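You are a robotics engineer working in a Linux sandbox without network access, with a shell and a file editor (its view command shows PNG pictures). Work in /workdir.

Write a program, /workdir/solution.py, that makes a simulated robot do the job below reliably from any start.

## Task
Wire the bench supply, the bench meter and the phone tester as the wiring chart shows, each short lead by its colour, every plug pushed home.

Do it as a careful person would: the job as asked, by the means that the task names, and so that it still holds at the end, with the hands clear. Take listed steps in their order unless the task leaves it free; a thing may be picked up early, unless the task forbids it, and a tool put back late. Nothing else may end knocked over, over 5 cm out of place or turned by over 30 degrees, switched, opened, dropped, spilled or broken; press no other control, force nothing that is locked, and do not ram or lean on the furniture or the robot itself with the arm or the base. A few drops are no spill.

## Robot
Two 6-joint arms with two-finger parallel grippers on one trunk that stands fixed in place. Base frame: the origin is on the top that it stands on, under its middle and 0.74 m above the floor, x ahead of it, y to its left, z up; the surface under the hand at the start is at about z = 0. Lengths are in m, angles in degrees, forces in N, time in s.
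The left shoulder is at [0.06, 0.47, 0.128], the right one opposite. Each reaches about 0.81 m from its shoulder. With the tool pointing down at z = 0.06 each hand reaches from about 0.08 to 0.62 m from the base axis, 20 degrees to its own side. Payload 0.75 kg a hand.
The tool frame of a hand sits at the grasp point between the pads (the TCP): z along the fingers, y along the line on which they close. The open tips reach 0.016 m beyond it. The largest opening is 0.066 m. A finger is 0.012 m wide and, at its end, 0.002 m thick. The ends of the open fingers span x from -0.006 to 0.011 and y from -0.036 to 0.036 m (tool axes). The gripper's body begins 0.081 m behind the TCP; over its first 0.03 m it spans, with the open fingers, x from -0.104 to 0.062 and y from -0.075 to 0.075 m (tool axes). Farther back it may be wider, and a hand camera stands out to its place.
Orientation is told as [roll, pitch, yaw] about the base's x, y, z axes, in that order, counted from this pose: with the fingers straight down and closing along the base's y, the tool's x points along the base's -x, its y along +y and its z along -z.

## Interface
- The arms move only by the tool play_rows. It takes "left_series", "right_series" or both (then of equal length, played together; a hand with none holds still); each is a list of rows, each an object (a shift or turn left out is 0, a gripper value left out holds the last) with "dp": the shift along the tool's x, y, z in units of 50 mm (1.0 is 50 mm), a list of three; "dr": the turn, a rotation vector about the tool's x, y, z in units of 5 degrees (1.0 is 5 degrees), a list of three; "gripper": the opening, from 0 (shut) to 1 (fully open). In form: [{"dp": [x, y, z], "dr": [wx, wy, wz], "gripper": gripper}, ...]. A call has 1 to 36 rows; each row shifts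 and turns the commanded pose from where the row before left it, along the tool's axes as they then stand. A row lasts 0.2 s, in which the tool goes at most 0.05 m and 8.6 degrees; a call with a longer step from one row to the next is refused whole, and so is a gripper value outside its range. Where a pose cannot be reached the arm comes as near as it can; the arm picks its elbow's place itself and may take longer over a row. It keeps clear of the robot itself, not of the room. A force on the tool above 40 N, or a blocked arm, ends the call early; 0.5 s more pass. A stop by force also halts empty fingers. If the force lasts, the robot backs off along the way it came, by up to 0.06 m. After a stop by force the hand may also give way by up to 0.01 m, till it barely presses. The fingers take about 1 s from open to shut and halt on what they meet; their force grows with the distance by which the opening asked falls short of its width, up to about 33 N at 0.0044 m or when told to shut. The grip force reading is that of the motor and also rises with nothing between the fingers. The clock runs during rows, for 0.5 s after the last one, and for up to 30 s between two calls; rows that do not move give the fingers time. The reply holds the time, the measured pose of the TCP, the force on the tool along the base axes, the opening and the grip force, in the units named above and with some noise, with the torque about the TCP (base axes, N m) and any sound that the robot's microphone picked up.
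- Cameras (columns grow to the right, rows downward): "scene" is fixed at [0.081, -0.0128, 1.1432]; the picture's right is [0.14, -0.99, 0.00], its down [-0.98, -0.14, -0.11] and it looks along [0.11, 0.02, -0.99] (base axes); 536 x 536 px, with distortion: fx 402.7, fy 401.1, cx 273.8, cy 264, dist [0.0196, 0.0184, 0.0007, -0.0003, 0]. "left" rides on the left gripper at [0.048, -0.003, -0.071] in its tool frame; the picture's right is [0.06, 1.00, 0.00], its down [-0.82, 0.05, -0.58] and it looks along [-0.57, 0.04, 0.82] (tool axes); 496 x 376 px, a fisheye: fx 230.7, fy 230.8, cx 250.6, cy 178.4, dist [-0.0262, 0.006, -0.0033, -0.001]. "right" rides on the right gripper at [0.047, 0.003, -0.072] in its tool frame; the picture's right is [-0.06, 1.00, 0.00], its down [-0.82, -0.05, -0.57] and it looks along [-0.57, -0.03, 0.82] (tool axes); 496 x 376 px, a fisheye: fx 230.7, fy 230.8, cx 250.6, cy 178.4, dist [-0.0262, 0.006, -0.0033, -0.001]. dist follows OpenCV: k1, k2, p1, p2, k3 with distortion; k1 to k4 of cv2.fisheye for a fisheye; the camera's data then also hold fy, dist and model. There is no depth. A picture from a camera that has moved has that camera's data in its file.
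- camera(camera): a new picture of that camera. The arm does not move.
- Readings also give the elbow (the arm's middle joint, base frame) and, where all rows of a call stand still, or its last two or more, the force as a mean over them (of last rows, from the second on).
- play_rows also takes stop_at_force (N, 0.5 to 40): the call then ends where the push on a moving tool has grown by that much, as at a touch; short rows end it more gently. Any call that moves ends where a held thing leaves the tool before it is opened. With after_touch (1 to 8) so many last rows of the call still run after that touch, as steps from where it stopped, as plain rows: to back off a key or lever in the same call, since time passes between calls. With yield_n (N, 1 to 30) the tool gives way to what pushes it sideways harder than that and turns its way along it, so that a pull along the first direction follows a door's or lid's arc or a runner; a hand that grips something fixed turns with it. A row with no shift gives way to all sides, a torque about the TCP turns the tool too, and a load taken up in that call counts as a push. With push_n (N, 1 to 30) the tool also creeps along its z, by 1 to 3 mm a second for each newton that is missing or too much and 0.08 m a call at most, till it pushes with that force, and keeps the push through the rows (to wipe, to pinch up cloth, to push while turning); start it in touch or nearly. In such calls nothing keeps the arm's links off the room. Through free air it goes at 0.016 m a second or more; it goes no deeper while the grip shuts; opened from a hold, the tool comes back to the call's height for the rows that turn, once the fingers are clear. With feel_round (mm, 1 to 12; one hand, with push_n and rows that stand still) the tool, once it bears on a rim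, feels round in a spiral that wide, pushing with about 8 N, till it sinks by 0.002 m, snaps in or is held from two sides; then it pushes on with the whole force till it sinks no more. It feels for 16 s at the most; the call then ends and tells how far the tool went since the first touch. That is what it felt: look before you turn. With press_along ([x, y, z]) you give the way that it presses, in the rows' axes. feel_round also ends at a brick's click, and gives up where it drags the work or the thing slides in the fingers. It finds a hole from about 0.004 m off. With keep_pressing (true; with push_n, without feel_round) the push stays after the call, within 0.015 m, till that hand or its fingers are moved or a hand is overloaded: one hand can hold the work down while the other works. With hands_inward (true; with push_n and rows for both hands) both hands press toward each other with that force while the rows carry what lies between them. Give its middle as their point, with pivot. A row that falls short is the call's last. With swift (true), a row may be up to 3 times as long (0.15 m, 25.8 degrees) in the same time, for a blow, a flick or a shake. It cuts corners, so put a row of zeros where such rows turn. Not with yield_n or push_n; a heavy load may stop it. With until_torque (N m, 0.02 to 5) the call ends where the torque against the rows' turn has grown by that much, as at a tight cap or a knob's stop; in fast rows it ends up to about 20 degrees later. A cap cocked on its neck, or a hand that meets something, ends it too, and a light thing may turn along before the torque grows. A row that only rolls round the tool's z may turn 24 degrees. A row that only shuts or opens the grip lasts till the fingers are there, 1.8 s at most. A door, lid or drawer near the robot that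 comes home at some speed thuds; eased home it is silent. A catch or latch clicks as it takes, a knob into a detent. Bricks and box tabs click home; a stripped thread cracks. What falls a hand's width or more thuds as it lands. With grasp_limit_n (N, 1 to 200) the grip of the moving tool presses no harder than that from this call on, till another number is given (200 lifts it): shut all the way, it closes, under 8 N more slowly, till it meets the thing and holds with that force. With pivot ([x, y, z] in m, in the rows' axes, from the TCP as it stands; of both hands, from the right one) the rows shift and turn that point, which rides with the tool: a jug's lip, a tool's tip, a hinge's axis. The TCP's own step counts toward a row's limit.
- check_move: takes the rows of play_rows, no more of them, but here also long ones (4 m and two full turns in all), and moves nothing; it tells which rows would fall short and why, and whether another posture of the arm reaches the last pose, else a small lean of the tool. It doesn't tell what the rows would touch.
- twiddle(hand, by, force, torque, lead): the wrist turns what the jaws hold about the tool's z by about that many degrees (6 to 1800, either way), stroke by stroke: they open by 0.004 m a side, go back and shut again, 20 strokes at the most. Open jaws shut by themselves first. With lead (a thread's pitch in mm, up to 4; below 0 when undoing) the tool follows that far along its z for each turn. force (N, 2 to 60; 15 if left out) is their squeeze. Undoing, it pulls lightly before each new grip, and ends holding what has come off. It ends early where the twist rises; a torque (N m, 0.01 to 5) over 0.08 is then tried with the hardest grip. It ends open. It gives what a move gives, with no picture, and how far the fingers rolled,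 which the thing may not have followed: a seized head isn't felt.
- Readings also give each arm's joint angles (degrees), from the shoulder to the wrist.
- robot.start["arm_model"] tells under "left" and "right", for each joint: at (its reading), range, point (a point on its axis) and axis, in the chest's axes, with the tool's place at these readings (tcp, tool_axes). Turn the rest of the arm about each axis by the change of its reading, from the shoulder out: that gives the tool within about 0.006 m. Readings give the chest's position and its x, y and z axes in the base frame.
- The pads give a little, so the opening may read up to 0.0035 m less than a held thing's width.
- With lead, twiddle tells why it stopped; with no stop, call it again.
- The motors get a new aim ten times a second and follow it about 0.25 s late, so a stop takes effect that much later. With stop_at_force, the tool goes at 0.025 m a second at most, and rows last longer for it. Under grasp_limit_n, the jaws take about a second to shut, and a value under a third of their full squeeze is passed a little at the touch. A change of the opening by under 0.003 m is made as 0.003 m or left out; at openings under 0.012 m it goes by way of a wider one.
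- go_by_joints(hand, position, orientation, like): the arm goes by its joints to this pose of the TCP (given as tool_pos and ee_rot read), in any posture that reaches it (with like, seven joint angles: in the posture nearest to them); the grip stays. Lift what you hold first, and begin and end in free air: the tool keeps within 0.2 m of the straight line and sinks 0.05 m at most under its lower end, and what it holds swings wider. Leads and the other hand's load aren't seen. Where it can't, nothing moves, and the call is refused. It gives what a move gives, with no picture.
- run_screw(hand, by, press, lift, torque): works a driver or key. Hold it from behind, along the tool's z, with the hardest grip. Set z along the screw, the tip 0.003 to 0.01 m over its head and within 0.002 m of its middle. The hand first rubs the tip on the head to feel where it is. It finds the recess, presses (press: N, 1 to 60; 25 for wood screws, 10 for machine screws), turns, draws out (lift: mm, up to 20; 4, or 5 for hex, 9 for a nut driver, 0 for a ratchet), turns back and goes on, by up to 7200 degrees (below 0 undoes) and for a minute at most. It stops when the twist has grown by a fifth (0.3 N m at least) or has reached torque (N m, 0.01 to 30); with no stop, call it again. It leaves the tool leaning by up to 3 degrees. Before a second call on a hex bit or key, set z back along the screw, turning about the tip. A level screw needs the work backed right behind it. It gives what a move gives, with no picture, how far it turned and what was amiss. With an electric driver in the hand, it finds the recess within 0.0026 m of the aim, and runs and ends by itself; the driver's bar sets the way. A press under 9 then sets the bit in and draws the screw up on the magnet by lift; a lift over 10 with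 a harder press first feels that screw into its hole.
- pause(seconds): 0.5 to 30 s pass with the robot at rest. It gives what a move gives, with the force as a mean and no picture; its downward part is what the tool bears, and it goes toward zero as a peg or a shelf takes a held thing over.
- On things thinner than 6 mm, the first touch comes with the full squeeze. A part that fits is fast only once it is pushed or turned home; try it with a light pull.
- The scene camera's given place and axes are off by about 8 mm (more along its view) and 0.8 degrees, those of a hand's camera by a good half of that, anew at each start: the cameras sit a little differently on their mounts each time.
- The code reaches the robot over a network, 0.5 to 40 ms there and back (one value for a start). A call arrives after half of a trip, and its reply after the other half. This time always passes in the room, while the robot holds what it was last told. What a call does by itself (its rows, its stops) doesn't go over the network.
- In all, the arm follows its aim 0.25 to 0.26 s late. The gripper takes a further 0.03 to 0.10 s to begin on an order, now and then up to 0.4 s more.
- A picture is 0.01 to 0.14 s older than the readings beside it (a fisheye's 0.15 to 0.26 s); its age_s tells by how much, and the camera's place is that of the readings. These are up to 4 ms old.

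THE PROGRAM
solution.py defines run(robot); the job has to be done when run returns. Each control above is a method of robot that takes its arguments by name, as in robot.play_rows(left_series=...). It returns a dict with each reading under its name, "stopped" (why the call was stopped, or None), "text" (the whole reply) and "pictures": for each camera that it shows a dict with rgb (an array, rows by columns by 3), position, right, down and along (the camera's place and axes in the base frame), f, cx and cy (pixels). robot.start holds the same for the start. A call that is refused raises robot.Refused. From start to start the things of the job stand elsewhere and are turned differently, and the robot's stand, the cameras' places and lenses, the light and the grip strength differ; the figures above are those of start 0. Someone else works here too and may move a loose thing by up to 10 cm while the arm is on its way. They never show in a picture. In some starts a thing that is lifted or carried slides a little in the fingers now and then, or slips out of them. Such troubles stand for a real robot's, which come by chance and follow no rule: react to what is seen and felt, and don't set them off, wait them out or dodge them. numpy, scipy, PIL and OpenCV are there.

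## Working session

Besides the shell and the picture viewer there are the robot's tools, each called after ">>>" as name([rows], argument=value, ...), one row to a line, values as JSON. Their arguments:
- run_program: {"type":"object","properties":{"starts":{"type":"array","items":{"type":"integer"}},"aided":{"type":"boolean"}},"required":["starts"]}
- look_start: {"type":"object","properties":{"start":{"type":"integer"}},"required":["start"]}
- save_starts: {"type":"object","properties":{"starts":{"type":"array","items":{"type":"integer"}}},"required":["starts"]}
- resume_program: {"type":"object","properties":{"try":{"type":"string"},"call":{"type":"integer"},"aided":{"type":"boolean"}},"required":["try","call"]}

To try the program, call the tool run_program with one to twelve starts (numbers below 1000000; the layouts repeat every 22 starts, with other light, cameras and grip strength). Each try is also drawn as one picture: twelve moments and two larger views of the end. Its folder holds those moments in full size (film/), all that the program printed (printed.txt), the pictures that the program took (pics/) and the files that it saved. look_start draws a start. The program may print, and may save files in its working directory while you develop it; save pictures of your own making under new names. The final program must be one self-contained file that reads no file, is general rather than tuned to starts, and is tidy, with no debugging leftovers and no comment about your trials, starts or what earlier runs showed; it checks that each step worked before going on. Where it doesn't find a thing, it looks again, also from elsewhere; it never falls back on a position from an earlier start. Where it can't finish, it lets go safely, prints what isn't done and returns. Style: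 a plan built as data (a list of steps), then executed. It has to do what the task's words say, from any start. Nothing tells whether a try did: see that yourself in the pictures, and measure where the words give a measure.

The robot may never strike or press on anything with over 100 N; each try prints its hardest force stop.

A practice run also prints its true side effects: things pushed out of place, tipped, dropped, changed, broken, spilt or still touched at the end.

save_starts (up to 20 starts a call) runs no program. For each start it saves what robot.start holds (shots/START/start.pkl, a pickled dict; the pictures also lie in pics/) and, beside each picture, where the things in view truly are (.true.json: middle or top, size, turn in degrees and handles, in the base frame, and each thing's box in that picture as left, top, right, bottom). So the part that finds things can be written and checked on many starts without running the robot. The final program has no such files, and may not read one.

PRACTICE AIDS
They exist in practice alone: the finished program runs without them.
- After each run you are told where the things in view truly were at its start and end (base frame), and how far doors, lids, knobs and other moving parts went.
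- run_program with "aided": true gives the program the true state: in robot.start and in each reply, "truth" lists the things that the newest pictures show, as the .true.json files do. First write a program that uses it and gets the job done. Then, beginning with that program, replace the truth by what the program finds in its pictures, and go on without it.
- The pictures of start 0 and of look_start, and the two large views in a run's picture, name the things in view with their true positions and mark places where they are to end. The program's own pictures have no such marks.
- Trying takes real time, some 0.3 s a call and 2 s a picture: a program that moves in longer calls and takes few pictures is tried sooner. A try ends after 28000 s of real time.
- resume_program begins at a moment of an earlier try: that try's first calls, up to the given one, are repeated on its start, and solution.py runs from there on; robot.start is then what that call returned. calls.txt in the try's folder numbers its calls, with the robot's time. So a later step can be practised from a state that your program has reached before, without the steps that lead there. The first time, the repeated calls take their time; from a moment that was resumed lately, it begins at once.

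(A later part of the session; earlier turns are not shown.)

```bash
cd /workdir && wc -l src/*.py && cat src/a_arm.py
```

```text
  257 src/a_arm.py
  242 src/b_eye.py
  184 src/c_plug.py
  645 src/d_job.py
   37 src/dev.py
 1365 total
import collections
import contextlib
import itertools

import cv2
import numpy as np
from scipy import ndimage
from scipy.optimize import least_squares
from scipy.spatial.transform import Rotation

MM = 0.001
DEG = np.pi / 180
X, Y, Z = np.eye(3)
FULL_OPENING = 0.066


class Trouble(Exception):
    """A step did not work."""


# ---------------------------------------------------------------- geometry

def turn(vector):
    return cv2.Rodrigues(np.asarray(vector, float))[0]


def turn_vector(matrix):
    return Rotation.from_matrix(matrix).as_rotvec()


def unit(vector):
    return vector / (np.linalg.norm(vector, axis=-1, keepdims=True) + 1e-12)


def lattice(xs, ys, zs):
    return np.array(list(itertools.product(xs, ys, zs)), float)


class Pose:
    """A frame: its axes (the columns of R) and its origin p."""

    def __init__(self, R=None, p=(0, 0, 0)):
        self.R = np.eye(3) if R is None else R
        self.p = np.array(p, float)

    def __matmul__(self, other):
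        return Pose(self.R @ other.R, self(other.p))

    def __call__(self, points):
        return np.asarray(points) @ self.R.T + self.p

    def inverse(self):
        return Pose(self.R.T, -self.R.T @ self.p)

    def shifted(self, shift):
        return Pose(self.R, self.p + shift)

    def way_to(self, other):
        return np.r_[other.p - self.p, turn_vector(other.R @ self.R.T)]

    def moved(self, way):
        return Pose(turn(way[3:]) @ self.R, self.p + way[:3])


def hand_axes(yaw=0.0, lean=0.0, roll=0.0):
    """Tool axes: fingers down, tips leaning ahead, rolled about and turned to the heading."""
    return turn(Z * yaw) @ turn(X * roll) @ turn(-Y * lean) @ np.diag([-1.0, 1.0, -1.0])


# ---------------------------------------------------------------- the arm

class Arm:
    """One arm, moved in true poses: joint offsets and joint friction are allowed for."""

    JOINTS = [0, 1, 3, 4, 5, 6]
    JERK = np.array([0.06, 0.12, 0.09, 0.12, 0.12, 0.15]) * DEG
    STIFFNESS = np.array([165, 230, 250, 70, 190, 10])

    def __init__(self, robot, side):
        self.robot, self.side = robot, side
        model = robot.start["arm_model"][side]
        chest = Pose(np.array(robot.start["chest axes"]).T, robot.start["chest position"])
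        self.rest = np.array(model["at"])[self.JOINTS] * DEG
        self.range = np.array(model["range"])[self.JOINTS] * DEG
        self.axes = unit(np.array(model["axis"])[self.JOINTS]) @ chest.R.T
        self.points = chest(np.array(model["point"])[self.JOINTS])
        self.rest_tool = chest @ Pose(turn(turn_vector(np.array(model["tool_axes"]).T)), model["tcp"])
        self.offset = np.zeros(6)
        self.take(robot.start)
        self.command, self.in_step = self.read_pose, False

    def chain(self, q):
        """The tool's pose and its Jacobian at these joint angles."""
        frame, axes, points = Pose(), [], []
        for axis, point, angle in zip(self.axes, self.points, q - self.rest):
            axes.append(frame.R @ axis)
            points.append(frame(point))
            R = turn(axis * angle)
            frame = frame @ Pose(R, point - R @ point)
        tool = frame @ self.rest_tool
        return tool, np.c_[np.cross(axes, tool.p - np.array(points)), axes].T

    def solve(self, pose, q):
        """Joint angles near q for this tool pose, or None."""
        for _ in range(40):
            tool, jacobian = self.chain(q)
            way = tool.way_to(pose)
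            if np.abs(way).max() < 1e-5:
                return q
            step = np.linalg.solve(jacobian.T @ jacobian + 1e-6 * np.eye(6), jacobian.T @ way)
            q = q + step * min(1.0, 0.4 / np.abs(step).max())
        return None

    def joints_for(self, pose):
        """Joint angles within their ranges for this pose of the tool, or None."""
        bearing = np.arctan2(*(pose.p - self.points[0])[1::-1])
        yaw = np.arctan2(-pose.R[0, 1], pose.R[1, 1])
        q = self.solve(pose, np.array([bearing, 0.3, 1.7, 0, 1.0, bearing - yaw]))
        if q is None:
            return None
        q = (q + np.pi) % (2 * np.pi) - np.pi
        return q if np.all((q > self.range[:, 0] + 8 * DEG) & (q < self.range[:, 1] - 8 * DEG)) else None

    def route(self, goal, count=3):
        """Poses along the straight line to the goal that turn the way round which the wrist's range allows."""
        start, first, last = self.pose, self.q + self.offset, self.joints_for(goal)
        if last is None:
            raise Trouble("a pose is out of reach")
        return [Pose(self.chain(first + share * (last - first))[0].R, start.p + share * (goal.p - start.p))
                for share in np.arange(1, count + 1) / count]

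    def take(self, reply):
        def read(name):
            return np.array(reply[f"{self.side}_{name}"], float)
        R = Rotation.from_euler("xyz", read("ee_rot"), degrees=True).as_matrix() @ hand_axes()
        self.read_pose = Pose(R, read("tool_pos"))
        self.posture = read("joint angles")
        q = self.posture[self.JOINTS] * DEG
        tool, jacobian = self.chain(q)
        weight = np.repeat([1 / (0.1 * MM), 1 / (0.06 * DEG)], 3)
        system = np.vstack([jacobian * weight[:, None], np.eye(6) / (0.035 * DEG)])
        self.q = q + np.linalg.lstsq(system, np.r_[tool.way_to(self.read_pose) * weight, np.zeros(6)], rcond=None)[0]
        self.force = read("mean force" if f"{self.side}_mean force" in reply else "force")
        self.width = float(read("gripper_width"))
        self.heard = str(reply.get("heard") or "")

    @property
    def pose(self):
        return self.chain(self.q + self.offset)[0]

    def play(self, commands, opening=None, **options):
        """Send commanded poses as rows."""
        rows, last = [], self.command
        for command in commands:
            way = last.way_to(command)
            count = int(max(np.linalg.norm(way[:3]) / 0.048, np.linalg.norm(way[3:]) / (8.3 * DEG))) + 1
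            for pose in [last.moved(way * (i + 1) / count) for i in range(count)]:
                step = last.inverse() @ pose
                row = {"dp": (step.p / 0.05).tolist(), "dr": (turn_vector(step.R) / (5 * DEG)).tolist()}
                if opening is not None:
                    row["gripper"] = float(np.clip(opening / FULL_OPENING, 0, 1))
                rows.append((row, pose))
                last = pose
        for first in range(0, len(rows), 36):
            part = rows[first:first + 36]
            reply = self.robot.play_rows(**{f"{self.side}_series": [row for row, _ in part]}, **options)
            self.take(reply)
            self.command = part[-1][1]
            if reply["stopped"]:
                self.command, self.in_step = self.read_pose, False
                raise Trouble(f"the arm was stopped: {reply['stopped']}")

    def get_in_step(self):
        """At the start and after a stop the commanded pose is known only roughly; a short move by joints sets it."""
        if self.in_step:
            return
        pose = self.read_pose.shifted(Z * 0.02)
        angles = Rotation.from_matrix(pose.R @ hand_axes().T).as_euler("xyz", degrees=True)
        reply = self.robot.go_by_joints(hand=self.side, position=pose.p.tolist(), orientation=angles.tolist(),
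                                        like=self.posture.tolist())
        self.take(reply)
        self.in_step = not reply["stopped"]
        self.command = pose if self.in_step else self.read_pose

    def grip(self, opening, squeeze=200):
        self.play([self.command] * 5, opening, grasp_limit_n=squeeze)

    @staticmethod
    def leads(q):
        """How far the command must lead each joint to move it down, and up, against friction and sag."""
        load = np.sin(q[1])
        return np.array([[-0.2, -1.76 - 1.55 * load, -0.8, -0.15, -0.24, -0.15],
                         [0.12, -0.02 - 0.65 * load, 0.0, 0.16, 0.2, 0.1]]) * DEG

    def lag(self):
        aim = self.solve(self.command, self.q)
        return np.zeros(6) if aim is None else aim - self.q

    def move(self, *poses, speed=0.15, opening=None):
        """Go along straight lines through these poses, easing into the last."""
        at, q, commands = self.pose, self.q + self.offset, []
        lead = self.lag()
        for pose in poses:
            way = at.way_to(pose)
            count = int(max(np.linalg.norm(way[:3]) / (0.2 * speed), np.linalg.norm(way[3:]) / (7 * DEG))) + 1
            shares = np.arange(1, count + 1) / count
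            if pose is poses[-1]:
                shares = np.r_[shares[:-1], 1 - 0.4 / count, 1 - 0.1 / count, 1, 1]
            for share in shares:
                q_next = self.solve(at.moved(way * share), q)
                if q_next is None:
                    raise Trouble("a pose is out of reach")
                lead = np.clip(np.clip(lead, *self.leads(q)) + 8 * (q_next - q), *self.leads(q_next))
                q = q_next
                commands.append(self.chain(q - self.offset + lead)[0])
            at = pose
        self.play(commands, opening)

    def settle(self, pose, point=(0, 0, 0), within=(0.6, 0.6, 0.6), tries=6):
        """Nudge the joints till this point of the tool is within so many mm of its place in the given pose."""
        extra, scale = np.zeros(6), np.r_[np.array(within) * MM, [1.6 * DEG] * 3]
        for _ in range(tries):
            tool, jacobian = self.chain(self.q + self.offset)
            miss = np.r_[pose(point) - tool(point), tool.way_to(pose)[3:]] / scale
            if np.abs(miss).max() < 1:
                return
            jacobian[:3] += np.cross(jacobian[3:].T, tool(point) - tool.p).T
            step = self.best_nudge(jacobian / scale[:, None], miss)
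            before, lag, (down, up) = self.q, self.lag(), self.leads(self.q)
            lead = (down + up) / 2 + 0.45 * np.sign(step) * (up - down) + extra
            lead = np.where(step == 0, np.clip(lag, lead - 0.3 * (up - down), lead + 0.3 * (up - down)), lead)
            self.play([self.chain(before + lag + share * (step + lead - lag))[0] for share in (0.6, 0.9, 1)])
            extra += 0.6 * np.clip(before + step - self.q, -0.3 * DEG, 0.3 * DEG)

    def best_nudge(self, jacobian, miss):
        """A joint step against this miss; since each joint slips in jerks, only the worthwhile ones move."""
        jerks, options = self.JERK * np.linalg.norm(jacobian, axis=0), []
        for chosen in itertools.product((0, 1), repeat=6):
            if any(chosen):
                step = np.linalg.lstsq(jacobian * chosen, miss, rcond=None)[0] * chosen
                options.append((np.sum((jacobian @ step - miss) ** 2) + np.sum((jerks * chosen) ** 2), step))
        return min(options, key=lambda option: option[0])[1]

    def press(self, pose, point, force, wiggle=0.0):
        """Lean on the soft joints so that, in this pose, this point of the tool exerts this force and no other."""
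        q = self.solve(pose, self.q + self.offset)
        if q is None:
            raise Trouble("a pose is out of reach")
        tool, jacobian = self.chain(q)
        down, up = self.leads(q)
        going = np.clip(np.linalg.solve(jacobian, np.r_[unit(force), 0, 0, 0]), -1, 1)
        aim = q - self.offset + (down + up + going * (up - down)) / 2
        aim += jacobian.T @ np.r_[force, np.cross(tool(point) - tool.p, force)] / self.STIFFNESS
        phases = np.linspace(0, 2 * np.pi, 13) if wiggle else [0]
        sways = [wiggle * np.array([0.15 * np.sin(2 * phase), 0, 0, 0, 0, np.sin(phase)]) for phase in phases]
        commands = [self.chain(aim + sway)[0] for sway in sways]
        self.play([self.command.moved(self.command.way_to(commands[0]) / 2)] + commands + commands[-1:] * 2)
```

```bash
cd /workdir && cat src/d_job.py
```

```text
# ---------------------------------------------------------------- the hand

LEAN = 20 * DEG
GRIP_POINT = np.array([3, 0, 11]) * MM
LOWEST_TIP = np.array([8.5, 0, 15.5]) * MM


def hand_points(opening):
    """Points on the outside of fingers, camera and gripper body, in tool axes."""
    half = opening / 2 / MM
    cuts = np.array([(-81, -40, 40, 42), (-58, -30, 26, 32), (-44, -25, 26, 28), (-38, -23, 19, 27), (16, -3, 9, 2.5)])
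    points = [lattice(np.linspace(-104, 62, 16), np.linspace(-75, 75, 15), [-81]),
              lattice([35, 55, 75], [-25, 0, 25], [-64, -85, -110])]
    for z in np.linspace(-81, 16, 18):
        front, rear, outer = (np.interp(z, cuts[:, 0], column) for column in cuts.T[1:])
        points.append(lattice(np.linspace(front, rear, 6), np.linspace(-1, 1, 5) * (half + outer), [z]))
    return np.vstack(points) * MM


def hand_over(point, yaw, height, lean=LEAN):
    """The tool's pose with the pads over this point and the fingertips at this height."""
    R = hand_axes(yaw, lean)
    x, y, _ = point - R @ GRIP_POINT
    return Pose(R, (x, y, height - R[2] @ LOWEST_TIP))


def levelled(pose, z):
    return flat_pose(*pose.p[:2], heading(pose), z)


def between_pads(held):
    """A plug's pose in tool axes, squared and centred as the shut pads leave it."""
    return Pose(hand_axes(0, np.arctan2(held.R[2, 0], -held.R[0, 0])).T, held.p * [1, 0, 1])


def obstruction(masks, frame, opening):
    """How much stray lead all of these (view, mask) pairs show in the way of fingers that come down on this frame."""
    half = opening / 2 / MM + 2.5
    points = frame(lattice(np.arange(-7, 8, 2), np.arange(-half, half + 0.1), [2, 7, 12, 17, 22, 27]) * MM)
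    return np.min([sample(mask, view.pixels(points[None])) for view, mask in masks], 0).sum()


def depth_in(area, point):
    """How far this point of the bench lies inside this convex area; negative outside."""
    return cv2.pointPolygonTest(area, (float(point[0]), float(point[1])), True)


# ---------------------------------------------------------------- the job

WIRING_CHART = {
    "red": [("meter", "A"), ("supply", "+")],
    "black": [("supply", "-"), ("tester", "-")],
    "blue": [("supply", "ID"), ("tester", "ID")],
    "yellow": [("meter", "COM"), ("tester", "+")],
}
COLOUR_AT = {socket: colour for colour, sockets in WIRING_CHART.items() for socket in sockets}
CARRY_HEIGHT = 65 * MM
SAFE_HEIGHT = 135 * MM
HOME_GAP = 2.2 * MM
WIRE_SQUEEZE = 4

# A loose end as one view shows it: its plug, frames along its wire, and those over which plugged leads lie.
End = collections.namedtuple("End", "colour view plug wire crossings")


class Job:
    def __init__(self, robot):
        self.arm = Arm(robot, "right")
        self.eye = Eye(robot, self.arm)
        self.rest = Pose(hand_axes(), self.arm.read_pose.p)
        self.fronts = {}
        self.plugged = set()
        self.last_seen = {colour: [] for colour in COLOURS}
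        self.held = self.gripped = self.held_colour = None
        self.dice = np.random.default_rng(0)

    def socket_frame(self, socket):
        return self.fronts[socket[0]] @ Pose(p=socket_point(*socket))

    def cases(self):
        """The instruments, with the dark gaps between them."""
        return [front(CASE_CORNERS * [1, 1.25, 1]) for front in self.fronts.values()]

    def solids(self):
        """The instruments and the plugs that sit in them."""
        return self.cases() + [solid for socket in self.plugged for solid in plug_solids(self.socket_frame(socket))]

    def row_middle(self):
        return np.mean([front.p for front in self.fronts.values()], 0)

    def loose(self, colour):
        return len(set(WIRING_CHART[colour]) - self.plugged)

    # -------- getting about

    def clearance(self, pose, opening):
        """Least distance of the hand from the instruments and from the rest of the bench to their left."""
        points = hand_points(opening)
        points = pose(points if self.held is None else np.vstack([points, self.held(PIN * X)]))
        gaps = [np.abs(front.inverse()(points) - [CASE[0] / 2, 0, 0]) - [CASE[0] / 2, CASE[1] / 2, HEIGHTS[name]]
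                for name, front in self.fronts.items()]
        if len(self.fronts) == len(SOCKETS):
            gaps.append(np.c_[self.row_middle()[1] + 0.33 - points[:, 1], points[:, 2] - CASE[2]])
        return min((gap.max(1).min() for gap in gaps), default=np.inf)

    def feasible(self, pose, opening, margin=4 * MM):
        return self.clearance(pose, opening) > margin and self.arm.joints_for(pose) is not None

    def travel(self, goal, opening=None, speed=0.15):
        """Go to this pose: straight if that is clear, else over the instruments."""
        self.arm.get_in_step()
        widest = max(self.arm.width, opening or 0)
        if all(self.clearance(pose, widest) > 8 * MM for pose in self.arm.route(goal, 25)):
            return self.arm.move(*self.arm.route(goal), opening=opening, speed=speed)
        over_start, over_goal = (pose.shifted(Z * max(0, SAFE_HEIGHT - pose.p[2])) for pose in (self.arm.pose, goal))
        self.arm.move(over_start, speed=0.08)
        self.arm.move(*self.arm.route(over_goal), opening=opening, speed=speed)
        self.arm.move(goal, speed=0.08)

    def look_from(self, poses, opening=FULL_OPENING):
        """A view from the first of these poses that the hand can take, or None."""
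        for pose in poses:
            if self.feasible(pose, opening):
                self.travel(pose, opening)
                self.arm.grip(opening)
                return self.eye.look()
        return None

    def look_down_on(self, point, height, yaw=0.0):
        """A view of the bench round this point, from as near to it as the arm gets."""
        back = unit((self.arm.points[0] - point) * [1, 1, 0])
        return self.look_from(Pose(hand_axes(angle), (*point[:2], height)).shifted(back * step)
                              for step in (0, *np.outer(np.arange(0.02, 0.2, 0.02), [1, -1]).flat) for angle in (yaw, 0))

    # -------- the instruments

    def sweep(self, names):
        """Look along the bench for these instruments; gives the views and the rings seen in them."""
        views, sightings, missing = [], [], set(names)
        for x, first in itertools.product((0.28, 0.21), (-0.31, -0.38, -0.45)):
            for y in np.arange(first, 0.05, 0.14):
                view = self.look_from([Pose(hand_axes(0, 10 * DEG), (x, y, 0.13))])
                if view is None:
                    continue
                views.append(view)
                for name, rough in reversed(find_instruments(view).items()):
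                    others = [front for other, front in self.fronts.items() if other not in missing]
                    if name in missing and all(np.linalg.norm(rough.p - other.p) > 0.08 for other in others):
                        if self.measure_front(view, name, rough, len(SOCKETS[name])):
                            missing.remove(name)
                            sightings += ring_sightings(view, {name: self.fronts[name]})
                if not missing:
                    return views, sightings
        raise Trouble("not found: " + ", ".join(sorted(missing)))

    def survey(self):
        """Find the three instruments, then view each from several sides to calibrate hand and camera."""
        self.fronts = {}
        views, sightings = self.sweep(SOCKETS)
        sides = [(0.08, 0.075, 0, 18, 0), (0.10, 0.11, -28, 5, 12), (0.09, 0.065, 28, 25, -12)]
        for number, name in enumerate(reversed(list(self.fronts))):
            for distance, height, yaw, lean, roll in sides:
                yaw *= (-1) ** number * DEG
                local = Pose(hand_axes(yaw, lean * DEG, roll * DEG), turn(Z * yaw) @ X * -distance + Z * height)
                view = self.look_from([self.fronts[name] @ local])
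                if view is not None:
                    views.append(view)
                    front = find_instruments(view).get(name, self.fronts[name])
                    if np.linalg.norm(front.p - self.fronts[name].p) < 0.06:
                        sightings += ring_sightings(view, {name: front})
            self.fronts, misfit = self.eye.calibrate(views, sightings, self.fronts)
        sightings = [sighting for view in views for sighting in ring_sightings(view, self.fronts)]
        self.fronts, misfit = self.eye.calibrate(views, sightings, self.fronts)
        dbg("survey", len(views), len(sightings), round(misfit, 2), (self.arm.offset / DEG).round(2), {n: (f.p.round(4), round(heading(f) / DEG, 1)) for n, f in self.fronts.items()})
        dbg_cal(self)
        if len(sightings) < 24 or misfit > 0.5:
            raise Trouble("the views of the sockets do not agree")

    def measure_front(self, view, name, rough, least=2):
        """Place an instrument by its socket rings in this view; tells whether enough of them were there."""
        seen = []
        for label in SOCKETS[name]:
            socket = rough @ Pose(p=socket_point(name, label))
            pixel = None if (name, label) in self.plugged else ring_pixel(view, socket)
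            if pixel is None:
                pixel = ring_pixel(view, socket, 0.35, plug_solids(socket))
            if pixel is not None:
                seen.append((SOCKETS[name][label][0], *view.on_plane(pixel, socket.p, Z)[:2]))
        if len(seen) < least:
            return False
        across, middle = np.polyfit(np.array(seen)[:, 0], np.array(seen)[:, 1:], 1)
        if abs(np.linalg.norm(across) - 1) > 0.12:
            return False
        self.fronts[name] = flat_pose(*middle, np.arctan2(-across[0], across[1]))
        return True

    def locate(self, name):
        """View an instrument's front and place it anew, since it stands loose; gives the view."""
        for shift, yaw, height in [(0, 0, 0.11), (0.012, -12, 0.10), (-0.012, 12, 0.12), (None, 0, 0.11)]:
            if shift is None:
                self.sweep([name])
            front = self.fronts[name]
            local = Pose(hand_axes(yaw * DEG, 24 * DEG), (-0.035, shift or 0, height))
            view = self.look_from((front @ local).shifted(Z * rise) for rise in (0, 0.02))
            if view is not None:
                rough = find_instruments(view).get(name, front)
                for guess in ([rough] if np.linalg.norm(rough.p - front.p) < 0.06 else []) + [front]:
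                    if self.measure_front(view, name, guess) and self.measure_front(view, name, self.fronts[name]):
                        dbg_front(self, name)
                        return view
        raise Trouble(f"the sockets of the {name} are not to be seen")

    def plug_in_socket(self, view, socket):
        """The pose of the plug that this view shows in this socket, or None."""
        frame = self.socket_frame(socket)
        fits = [fit_plug([view], COLOUR_AT[socket], frame @ Pose(p=-gap * MM * X), frame,
                         spread_of(10, 0.7, 0.15, 15, 1.5, 2), (4, 3, 2), 10 * MM) for gap in (0, 3, 6, 9, 12)]
        plug, share = max(fits, key=lambda fit: fit[1])
        dbg("in socket", socket, round(share, 2), mmdeg(Pose().way_to(frame.inverse() @ plug)))
        if share < 0.55:
            self.plugged.discard(socket)
            return None
        self.plugged.add(socket)
        return plug

    # -------- finding loose plugs

    def search(self, colour, least=0.5):
        """Yield the loose plugs of this colour view by view, from where they were last seen outwards."""
        middle = self.row_middle()
        spots = list(middle + lattice([-0.13, -0.22, -0.04], [0.03, -0.12, 0.18, -0.27], [0]))
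        if self.last_seen[colour]:
            last = np.mean(self.last_seen[colour], 0) - 0.02 * X
            spots = [last] + sorted(spots, key=lambda spot: np.linalg.norm(spot - last))
        for spot in spots:
            view = self.look_down_on(spot, 0.155)
            plugs = find_plugs(view, colour, self.solids(), least) if view else []
            plugs = [plug for plug in plugs if abs(mid_body(plug)[1] - middle[1]) < 0.365]
            dbg("search", colour, [(p.p[:2].round(3).tolist(), round(heading(p) / DEG)) for p in plugs])
            yield plugs

    def follow_wire(self, colour, plug):
        """View the wire behind what looks like a plug; gives that loose end, or None if there is no wire."""
        view = self.look_down_on(plug(-0.09 * X), 0.16, heading(plug))
        wire = trace_wire(view, colour, plug, 38) if view else []
        over = crossings(view, colour, wire, [other for other in COLOURS if not self.loose(other)])
        dbg("wire", colour, len(wire), over, dbg_plug(self, colour, plug))
        return End(colour, view, plug, wire, over) if len(wire) > 10 else None

    def loose_ends(self, colour):
        """The loose ends of this lead; where no whole plug shows, what most looks like one."""
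        tried, ends = [], []
        for least in (0.5, 0.3):
            for plugs in self.search(colour, least):
                for plug in distinct(tried + plugs)[len(tried):][:3]:
                    tried.append(plug)
                    ends += filter(None, [self.follow_wire(colour, plug)])
                    self.last_seen[colour] = [mid_body(end.plug) for end in ends]
                    if len(ends) == self.loose(colour):
                        return ends
            if ends:
                return ends
        raise Trouble(f"no loose {colour} plug is to be seen")

    def find_leads(self):
        """Note where the leads lie."""
        found = {colour: [] for colour in COLOURS}
        for spot in self.row_middle() + lattice([-0.12, -0.2], [0.18, 0.03, -0.12, -0.27], [0]):
            view = self.look_down_on(spot, 0.17)
            for colour in COLOURS if view else []:
                found[colour] = distinct(found[colour] + find_plugs(view, colour, self.solids(), 0.6))
            if all(len(plugs) >= 2 for plugs in found.values()):
                break
        self.last_seen = {colour: [mid_body(plug) for plug in plugs[:2]] for colour, plugs in found.items()}
        dbg("leads", {c: np.round(p, 3)[..., :2].tolist() for c, p in self.last_seen.items()})

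    def examine(self, colour, rough):
        """View a plug closely from two sides; gives its pose and the views, or None if it does not show well."""
        middle, yaw = mid_body(rough), heading(rough)
        outward = np.arctan2(*(middle - self.arm.points[0])[1::-1])
        swing = 35 * DEG * np.sign(np.sin(outward - yaw))
        first = self.look_from(hand_over(middle, angle, height) for height in (0.07, 0.105)
                               for angle in (yaw + swing, yaw - swing, outward))
        plugs = find_plugs(first, colour, self.solids()) if first else []
        plugs = [plug for plug in plugs if np.linalg.norm(plug.p - rough.p) < 0.015 and np.cos(heading(plug) - yaw) > 0.8]
        if not plugs:
            return None
        plug = plugs[0]
        second = self.look_from((hand_over(mid_body(plug), heading(plug), height) for height in (0.04, 0.06)), 0.026)
< truncated lines 292-372 >
...ee bench for this end's plug, and the hand's pose that holds so much wire straight behind it."""
        view = self.look_down_on(wish - 0.02 * X, 0.16) or end.view
        mask = np.maximum(clutter(view, COLOURS, plug_solids(end.plug)), 0.03 * view.blind()).astype(np.float32)
        anchors = [self.socket_frame(socket).p for socket in WIRING_CHART[end.colour] if socket in self.plugged]
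        points = [point for point in self.spots() if way is None or depth_in(way, point) < -0.018]
        points = sorted(points, key=lambda point: np.linalg.norm(point - wish))[:150]
        round_plug, options = lattice(np.arange(-22, 31, 2), np.arange(-22, 23, 2), [2, 14]) * MM, []
        for point, yaw in itertools.product(points, np.array([0, 35, -35, 70, -70]) * DEG):
            spot = flat_pose(*point[:2], yaw)
            stray = (0.03 + sample(mask - 0.03, view.pixels(spot(round_plug))[None])).mean()
            options.append((np.sqrt(max(stray, 0)) + 3 * np.linalg.norm(point - wish) + 0.08 * abs(yaw), spot))
        for _, spot in sorted(options, key=lambda option: option[0]):
            goal = hand_over(spot(-(0.022 + length) * X), heading(spot) + flip, 0, 0)
            if self.feasible(goal, 0.022) and self.feasible(hand_over(spot.p, heading(spot), 0), 0.03):
                if goal.p[0] > 0.1 and all(np.linalg.norm(goal.p - anchor) < WIRE_LENGTH - length for anchor in anchors):
                    return spot, goal
        raise Trouble(f"there is no free spot for the {end.colour} plug")

    # -------- picking a plug up

    def choose_grip(self, colour, plug, views):
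        """The hand pose and opening that take this plug with the least stray lead in the way, and how much."""
        others, cases = set(COLOURS) - {colour}, self.cases()
        masks = [(view, np.maximum(clutter(view, others, cases), clutter(view, [colour], cases + plug_solids(plug))))
                 for view in views]
        lean = LEAN + np.clip(np.arcsin(plug.R[2, 0]), -10 * DEG, 10 * DEG)
        options = [(np.inf, None, None)]
        for behind, (opening, aside) in itertools.product((14, 11.5, 17, 20), [(22, 0), (19, 2), (19, -2), (15.5, 0)]):
            point = plug(np.array([-behind, aside, 0]) * MM)
            pose = hand_over(point, heading(plug), max(1 * MM, point[2] - 5 * MM), lean)
            if self.feasible(pose, opening * MM, 2.5 * MM):
                stray = obstruction(masks, flat_pose(*point[:2], heading(plug)), opening * MM)
                options.append((stray + 0.3 * abs(behind - 14) + 0.2 * (22 - opening), pose, opening * MM))
        dbg("grips", np.round([o[0] for o in options[1:]]))
        return min(options, key=lambda option: option[0])

    def grasp(self, pose, opening, squeeze=200):
        """Come down to this pose from above and shut the fingers."""
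        self.travel(pose.shifted(Z * 0.036), opening)
        self.arm.grip(opening)
        self.arm.move(pose.shifted(Z * 0.013), speed=0.04)
        self.arm.settle(pose.shifted(Z * 0.013), within=(1, 1, 2), tries=3)
        self.arm.move(pose, speed=0.03)
        self.arm.settle(pose, within=(1, 1, 0.6))
        dbg("grasp", mmdeg(pose.way_to(self.arm.pose)))
        self.arm.grip(0, squeeze)

    def fetch(self, socket):
        """Pick up a loose plug for this socket, pulling it clear first where it cannot be gripped as it lies."""
        colour = COLOUR_AT[socket]
        ends = [self.socket_frame(end).p[1] for end in WIRING_CHART[colour]]
        side = np.sign(self.socket_frame(socket).p[1] - np.mean(ends))
        for pulls in range(4):
            end = max(self.unpin(colour), key=lambda end: side * mid_body(end.plug)[1])
            plug, views = self.examine(colour, end.plug) or (None, None)
            stray, pose, opening = self.choose_grip(colour, plug, views) if plug else (np.inf, None, None)
            if stray < 8 + 4 * pulls:
                break
            self.pull_clear(end)
        else:
            raise Trouble(f"the {colour} plug does not come clear")
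        self.grasp(pose, opening)
        self.hold(colour, plug)
        self.note_moved(colour, mid_body(plug), [])
        # Drawn back a little, the pin comes out from under any lead that lies across it.
        raised = self.arm.pose.shifted(Z * 0.008)
        drawn = raised.shifted(Z * 0.004 - levelled(plug, 0).R[:, 0] * 0.028)
        way = [raised, drawn] if self.feasible(drawn, self.arm.width) else [raised]
        self.arm.move(*way, way[-1].shifted(Z * (CARRY_HEIGHT - way[-1](self.held.p)[2])), speed=0.05)
        self.view_held()

    def hold(self, colour, plug):
        """Check that the fingers have shut on this plug alone, and note how it lies in them."""
        if not 9.3 * MM < self.arm.width < 11.5 * MM:
            raise Trouble(f"the fingers shut to {self.arm.width / MM:.1f} mm, which is not the plug alone")
        self.held = self.gripped = between_pads(self.arm.pose.inverse() @ plug)
        self.held_colour = colour

    def view_held(self):
        """Look at the plug in the fingers and note how it lies there; gives the view."""
        view, colour = self.eye.look(), self.held_colour
        expected = view.tool @ self.gripped
        guesses = [expected @ MID_BODY @ Pose(turn(Y * pitch * DEG)) @ MID_BODY.inverse() for pitch in (0, -12, 12)]
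        plug, share = max((fit_plug([view], colour, guess, expected, spread_of(2, 0.7, 0.15, 1.5, 10, 1), (8, 5, 3, 2))
                           for guess in guesses), key=lambda fit: fit[1])
        slide = Pose().way_to(expected.inverse() @ plug)
        dbg("held", round(share, 2), mmdeg(slide), dbg_plug(self, colour, plug))
        # A black plug's outline does not show where it borders on the black fingers.
        if share < (0.42 if colour == "black" else 0.6) or self.arm.width < 9 * MM:
            raise Trouble(f"the {colour} plug is not seen in the fingers as it was gripped")
        self.held = view.tool.inverse() @ plug
        if abs(slide[0]) > 2.5 * MM or abs(slide[4]) > 5.5 * DEG:
            raise Trouble(f"the {colour} plug has slid in the fingers")
        return view

    # -------- plugging in

    def pin_at(self, frame, depth):
        """The tool's pose that has the held plug in line with this socket frame, its pin so deep inside."""
        return frame @ Pose(p=(depth - PIN) * X) @ self.held.inverse()

    def pin_tip(self, frame):
        return (frame.inverse() @ self.arm.pose @ self.held)(PIN * X)

    def sight(self, frame):
        """With the plug before a socket, see both; gives the socket's frame."""
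        view = self.view_held()
        pixel = ring_pixel(view, frame, 0.4, plug_solids(view.tool @ self.held))
        if pixel is None:
            raise Trouble("the socket is not where it was")
        point = view.on_plane(pixel, frame.p, Z)
        dbg("ring", (frame.inverse()(point) / MM).round(1))
        return Pose(frame.R, point)

    def enter(self, socket):
        """Bring the held plug to this socket and set its pin into the hole."""
        frame = self.socket_frame(socket)
        self.travel(self.pin_at(frame, -0.03).shifted(Z * (CARRY_HEIGHT - SOCKET_HEIGHT)), speed=0.08)
        self.arm.move(self.pin_at(frame, -0.018), speed=0.05)
        for aside, up in [(0, 0), (0, 0.8), (0, -0.8), (0.9, 0), (-0.9, 0), (0, 1.7), (0, -1.7), (0, 2.6), (0, -2.6)]:
            frame = self.sight(frame)
            aim, tip = frame @ Pose(p=(0, aside * MM, (up + 0.2) * MM)), self.held(PIN * X)
            if not self.fits(frame):
                raise Trouble("the plug lies badly in the fingers")
            self.arm.move(self.pin_at(aim, -2.5 * MM), speed=0.025)
            for _ in range(2):
                self.arm.settle(self.pin_at(aim, -1.5 * MM), tip, (0.9, 0.35, 0.35), 8)
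                dbg("settled", (self.pin_tip(frame) / MM).round(1))
                self.arm.settle(self.pin_at(aim, 2 * MM), tip, (1.2, 0.4, 0.4), 5)
                dbg("touch", (self.pin_tip(frame) / MM).round(1))
                if self.feel_in(frame):
                    return
            self.arm.move(self.pin_at(frame, -0.014), speed=0.04)
        raise Trouble("the pin does not find the hole")

    def feel_in(self, frame):
        """Press the pin on, harder only while it is deeper than the flat of the socket allows; tells if it went in."""
        for force, wiggle, needed in [(3, 0, -9), (6, 0, 1.6), (8, 2, 1.9), (10, 3, 2.1), (12, 3, 9)]:
            self.arm.press(self.arm.pose, self.held(PIN * X), frame.R[:, 0] * force, wiggle * DEG)
            depth = self.pin_tip(frame)[0] / MM
            dbg("try", force, (self.pin_tip(frame) / MM).round(1))
            if depth > 2.5 + 0.04 * force:
                return True
            if depth < needed:
                return False

    def fits(self, frame):
        """Whether the fingers stay off the instrument's front when the held plug is home."""
        points = (frame.inverse() @ self.pin_at(frame, PIN))(hand_points(self.arm.width))
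        return points[points[:, 2] < CASE[2] - SOCKET_HEIGHT, 0].max() < -1 * MM

    def push_home(self, socket):
        """Push straight, ever harder and at last with a wiggle, till the plug snaps in; the case may slide to its rail."""
        line = levelled(self.arm.pose @ self.held, self.arm.pose(self.held(PIN * X))[2])
        force, stalls = 5.0, 0
        self.plugged.add(socket)
        for _ in range(70):
            before = self.arm.pose(self.held.p)
            wiggle = min(1.5 + 0.5 * stalls, 5) * DEG if force > 13 and stalls else 0
            self.arm.press(line @ self.held.inverse(), self.held(PIN / 2 * X), line.R[:, 0] * force, wiggle)
            plug = self.arm.pose @ self.held
            way = Pose().way_to(line.inverse() @ plug)
            dbg("push", round(force, 1), round(wiggle / DEG, 1), mmdeg(Pose().way_to(self.socket_frame(socket).inverse() @ plug)), (self.arm.force @ line.R).round(), self.arm.heard)
            line = line @ flat_pose(way[0], 0.4 * way[1], 0.8 * (way[5] - np.clip(way[5], -0.5 * DEG, 0.3 * DEG)))
            advance = (plug.p - before) @ line.R[:, 0]
            stalls = stalls + 1 if advance < 0.5 * MM and force > 11 else 0
            if "snap" in self.arm.heard or stalls > 11:
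                break
            spare = 0.5 * (32.5 - np.linalg.norm(self.arm.force))
            force = np.clip(force + np.clip(min(2 - advance / MM, spare), -1.5, 2), 4, 26)
        self.arm.press(line @ self.held.inverse(), self.held.p, line.R[:, 0] * force)
        plug = self.arm.pose @ self.held
        self.fronts[socket[0]] = levelled(plug, SOCKET_HEIGHT) @ Pose(p=-socket_point(*socket))
        self.let_go()

    def regrip(self, colour, plug):
        """Take hold of a plug that sits partly in its socket."""
        point = plug(-15 * MM * X)
        self.grasp(hand_over(point, heading(plug), point[2] - 5.5 * MM), 20 * MM)
        self.hold(colour, plug)

    def let_go(self):
        """Stop pressing, open the fingers a little and lift them clear."""
        self.arm.press(self.arm.pose, GRIP_POINT, np.zeros(3))
        self.arm.grip(max(self.arm.width, 20 * MM))
        self.held = None
        pose = self.arm.pose
        self.arm.move(pose.shifted(Z * max(0.005, 0.085 - pose.p[2]) + pose.R[:, 0] * [0.006, 0.006, 0]), speed=0.05)

    def recover(self):
        """Lay down what is held, unless it sits in a socket, and free the hand."""
        if self.held is not None:
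            tips = [self.pin_tip(self.socket_frame(socket)) for socket in self.plugged]
            if not any(tip[0] > 6 * MM and abs(tip[1]) < 0.03 and abs(tip[2]) < 5 * MM for tip in tips):
                self.lay_down()
        self.let_go()

    def lay_down(self):
        pose = self.arm.pose
        nearest = min(front.p[0] for front in self.fronts.values())
        pose = pose.shifted(X * min(0, nearest - 0.1 - pose.p[0]))
        lowest = pose(np.vstack([self.held(PLUG_PARTS[0]), self.held(PIN * X), LOWEST_TIP]))[:, 2].min()
        self.arm.move(pose, pose.shifted(Z * (2.5 * MM - lowest)), speed=0.05)
        self.last_seen[self.held_colour].append(pose(self.held.p))

    def connect(self, socket):
        """See to it that a plug of the right colour sits home in this socket."""
        for _ in range(4):
            plug = self.plug_in_socket(self.locate(socket[0]), socket)
            if plug is None:
                self.fetch(socket)
                self.enter(socket)
            elif self.socket_frame(socket).inverse()(plug.p)[0] < -HOME_GAP:
                self.regrip(COLOUR_AT[socket], plug)
            else:
                return
            self.push_home(socket)
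        raise Trouble("the plug does not go home")

    def withdraw(self):
        self.travel(self.rest, FULL_OPENING)


# ---------------------------------------------------------------- the plan

# A step with no goal only makes the later ones easier.
Step = collections.namedtuple("Step", "goal action arguments tries")


def wiring_plan(job):
    """For each lead: clear its way, then plug in the end towards which it travels and the other; then check all."""
    def plug_in(socket):
        return Step(f"{COLOUR_AT[socket]} plug home in {' '.join(socket)}", job.connect, (socket,), 6)

    plan = []
    for colour, sockets in WIRING_CHART.items():
        lies_at = np.mean(job.last_seen[colour] or [job.row_middle()], 0)[1]
        plan.append(Step(None, job.clear_way, (colour,), 3))
        plan += map(plug_in, sorted(sockets, key=lambda socket: -abs(job.socket_frame(socket).p[1] - lies_at)))
    return plan + [plug_in(socket) for socket in sorted(COLOUR_AT)]


def execute(job, plan, faults):
    """Do the steps in turn; gives the goals that were not reached in the end, with the reasons."""
    failed = {}
    for step in plan:
        for _ in range(step.tries):
            try:
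                dbg("==", step.goal or step.arguments)
                step.action(*step.arguments)
                failed.pop(step.goal, None)
                break
            except faults as trouble:
                dbg("TROUBLE", trouble)
                failed[step.goal] = trouble
                for way_out in (job.recover, job.let_go):
                    with contextlib.suppress(*faults):
                        way_out()
                        break
    failed.pop(None, None)
    return failed


def run(robot):
    job, faults = Job(robot), (Trouble, robot.Refused)
    failed = execute(job, [Step("finding the instruments, and so all wiring", job.survey, (), 3)], faults)
    if not failed:
        execute(job, [Step(None, job.find_leads, (), 2)], faults)
        failed = execute(job, wiring_plan(job), faults)
    failed.update(execute(job, [Step("hand clear", job.withdraw, (), 3)], faults))
    for goal, trouble in failed.items():
        print(f"Not done: {goal} ({trouble}).")
    if not failed:
        print("All four leads are wired as the chart shows, with every plug home.")
```

```bash
cd /workdir && sed -n 288,378p src/d_job.py
```

```text
        if not plugs:
            return None
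        plug = plugs[0]
        second = self.look_from((hand_over(mid_body(plug), heading(plug), height) for height in (0.04, 0.06)), 0.026)
        views = [first, second] if second else [first]
        plug, share = fit_plug(views, colour, plug, levelled(plug, FLAT), spread_of(5, 5, 2, 10, 4, 10), (8, 5, 3, 2))
        dbg("examine", colour, len(views), round(share, 2), mmdeg(Pose().way_to(plug)), dbg_plug(self, colour, plug))
        return (plug, views) if share > 0.6 else None

    # -------- sorting the leads out

    def clear_way(self, colour):
        """Move the other loose leads' plugs off the stretch of bench that this lead is to cross and cover."""
        corners = [end.plug(lattice([0.02, -0.16], [-0.015, 0.015], [0])) for end in self.loose_ends(colour)]
        corners += [self.socket_frame(socket).p + lattice([0.02, -0.17], [-0.02, 0.02], [0]) for socket in WIRING_CHART[colour]]
        way = cv2.convexHull(np.vstack(corners)[:, :2].astype(np.float32))
        for other in reversed(COLOURS):
            near = [depth_in(way, place) > -0.03 for place in self.last_seen[other]]
            if other != colour and self.loose(other) == 2 and (any(near) or len(near) < 2):
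                self.move_off(other, way)

    def move_off(self, colour, way):
        """Move this lead's plugs out of this area, both to the same side."""
        for _ in range(4):
            ends = self.loose_ends(colour)
            inside = [end for end in ends if depth_in(way, mid_body(end.plug)) > 0]
            if not inside:
                return
            end = min(inside, key=lambda end: depth_in(way, mid_body(end.plug)))
            outermost = min(self.last_seen[colour], key=lambda place: depth_in(way, place))
            park = min((spot for spot in self.spots() if depth_in(way, spot) < -0.04), default=outermost,
                       key=lambda spot: np.linalg.norm(spot - outermost))
            side = np.sign(mid_body(end.plug)[1] - np.mean(self.last_seen[colour], 0)[1])
            self.pull_clear(end, park + 0.035 * side * Y, way)

    def unpin(self, colour):
        """Pull this lead's plugs out from under leads that are plugged in; gives its loose ends."""
        for _ in range(4):
            ends = self.loose_ends(colour)
            pinned = [end for end in ends if end.crossings and end.crossings[0] < 30]
            if not pinned:
                return ends
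            self.pull_clear(pinned[0])
        raise Trouble(f"the {colour} lead does not come out from under the others")

    def pull_clear(self, end, wish=None, way=None):
        """Lift a loose end by its wire and lay its plug on a free spot: near the wished one and off this area."""
        masks = [(end.view, clutter(end.view, set(COLOURS) - {end.colour}, self.cases()))]
        opening, grips = 15 * MM, []
        for (number, frame), flip in itertools.product(list(enumerate(end.wire))[4:-2], (0, np.pi)):
            frame = flat_pose(*frame.p[:2], np.arctan2(*(end.wire[number - 2].p - end.wire[number + 2].p)[1::-1]))
            if self.feasible(hand_over(frame.p, heading(frame) + flip, 0, 0), opening):
                beyond = sum(crossing > number - 4 for crossing in end.crossings[:1] + end.crossings[-1:])
                luck = self.dice.uniform(0, 3)
                grips.append((obstruction(masks, frame, opening) + number + 40 * beyond + flip + luck, number, flip, frame))
        if not grips:
            raise Trouble(f"the {end.colour} lead cannot be gripped where it lies")
        cost, number, flip, frame = min(grips, key=lambda grip: grip[0])
        length = number * WIRE_STEP
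        spot, goal = self.free_spot(end, frame.p if wish is None else wish, way, length, flip)
        pose = hand_over(frame.p, heading(frame) + flip, 0, 0)
        dbg("pull", end.colour, round(cost), number, flip > 0, mid_body(end.plug).round(3), "wish", wish, "to", spot.p.round(3), round(heading(spot) / DEG))
        # The light grip lets a snagged wire slide through before an instrument is dragged along.
        self.grasp(pose, opening, WIRE_SQUEEZE)
        dbg("width", self.arm.width)
        if not 1 * MM < self.arm.width < 5 * MM:
            raise Trouble(f"the fingers did not get the {end.colour} wire alone")
        self.note_moved(end.colour, mid_body(end.plug), [spot.p])
        drawn = pose.shifted(Z * 0.012 - frame.R[:, 0] * 0.045)
        path = [pose.shifted(Z * 0.008)] + [drawn] * self.feasible(drawn, opening)
        self.arm.move(*path, path[-1].shifted(Z * (0.04 + length)), speed=0.05)
        ahead = spot.R[:, 0] * length
        self.travel(goal.shifted(ahead + Z * (0.05 + length)), speed=0.07)
        self.arm.move(goal.shifted(0.35 * ahead + Z * (0.025 + 0.6 * length)), goal.shifted(Z * 0.004), speed=0.05)
        self.let_go()

    def note_moved(self, colour, old, new):
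        self.last_seen[colour] = sorted(self.last_seen[colour], key=lambda place: np.linalg.norm(place - old))[1:] + new

    def spots(self):
        """Points before the instruments on which a plug may be laid."""
        return self.row_middle() + lattice(np.arange(-0.23, -0.08, 0.012), np.arange(-0.31, 0.29, 0.012), [0])

    def free_spot(self, end, wish, way, length, flip):
        """A frame on free bench for this end's plug, and the hand's pose that holds so much wire straight behind it."""
        view = self.look_down_on(wish - 0.02 * X, 0.16) or end.view
        mask = np.maximum(clutter(view, COLOURS, plug_solids(end.plug)), 0.03 * view.blind()).astype(np.float32)
        anchors = [self.socket_frame(socket).p for socket in WIRING_CHART[end.colour] if socket in self.plugged]
        points = [point for point in self.spots() if way is None or depth_in(way, point) < -0.018]
        points = sorted(points, key=lambda point: np.linalg.norm(point - wish))[:150]
        round_plug, options = lattice(np.arange(-22, 31, 2), np.arange(-22, 23, 2), [2, 14]) * MM, []
```

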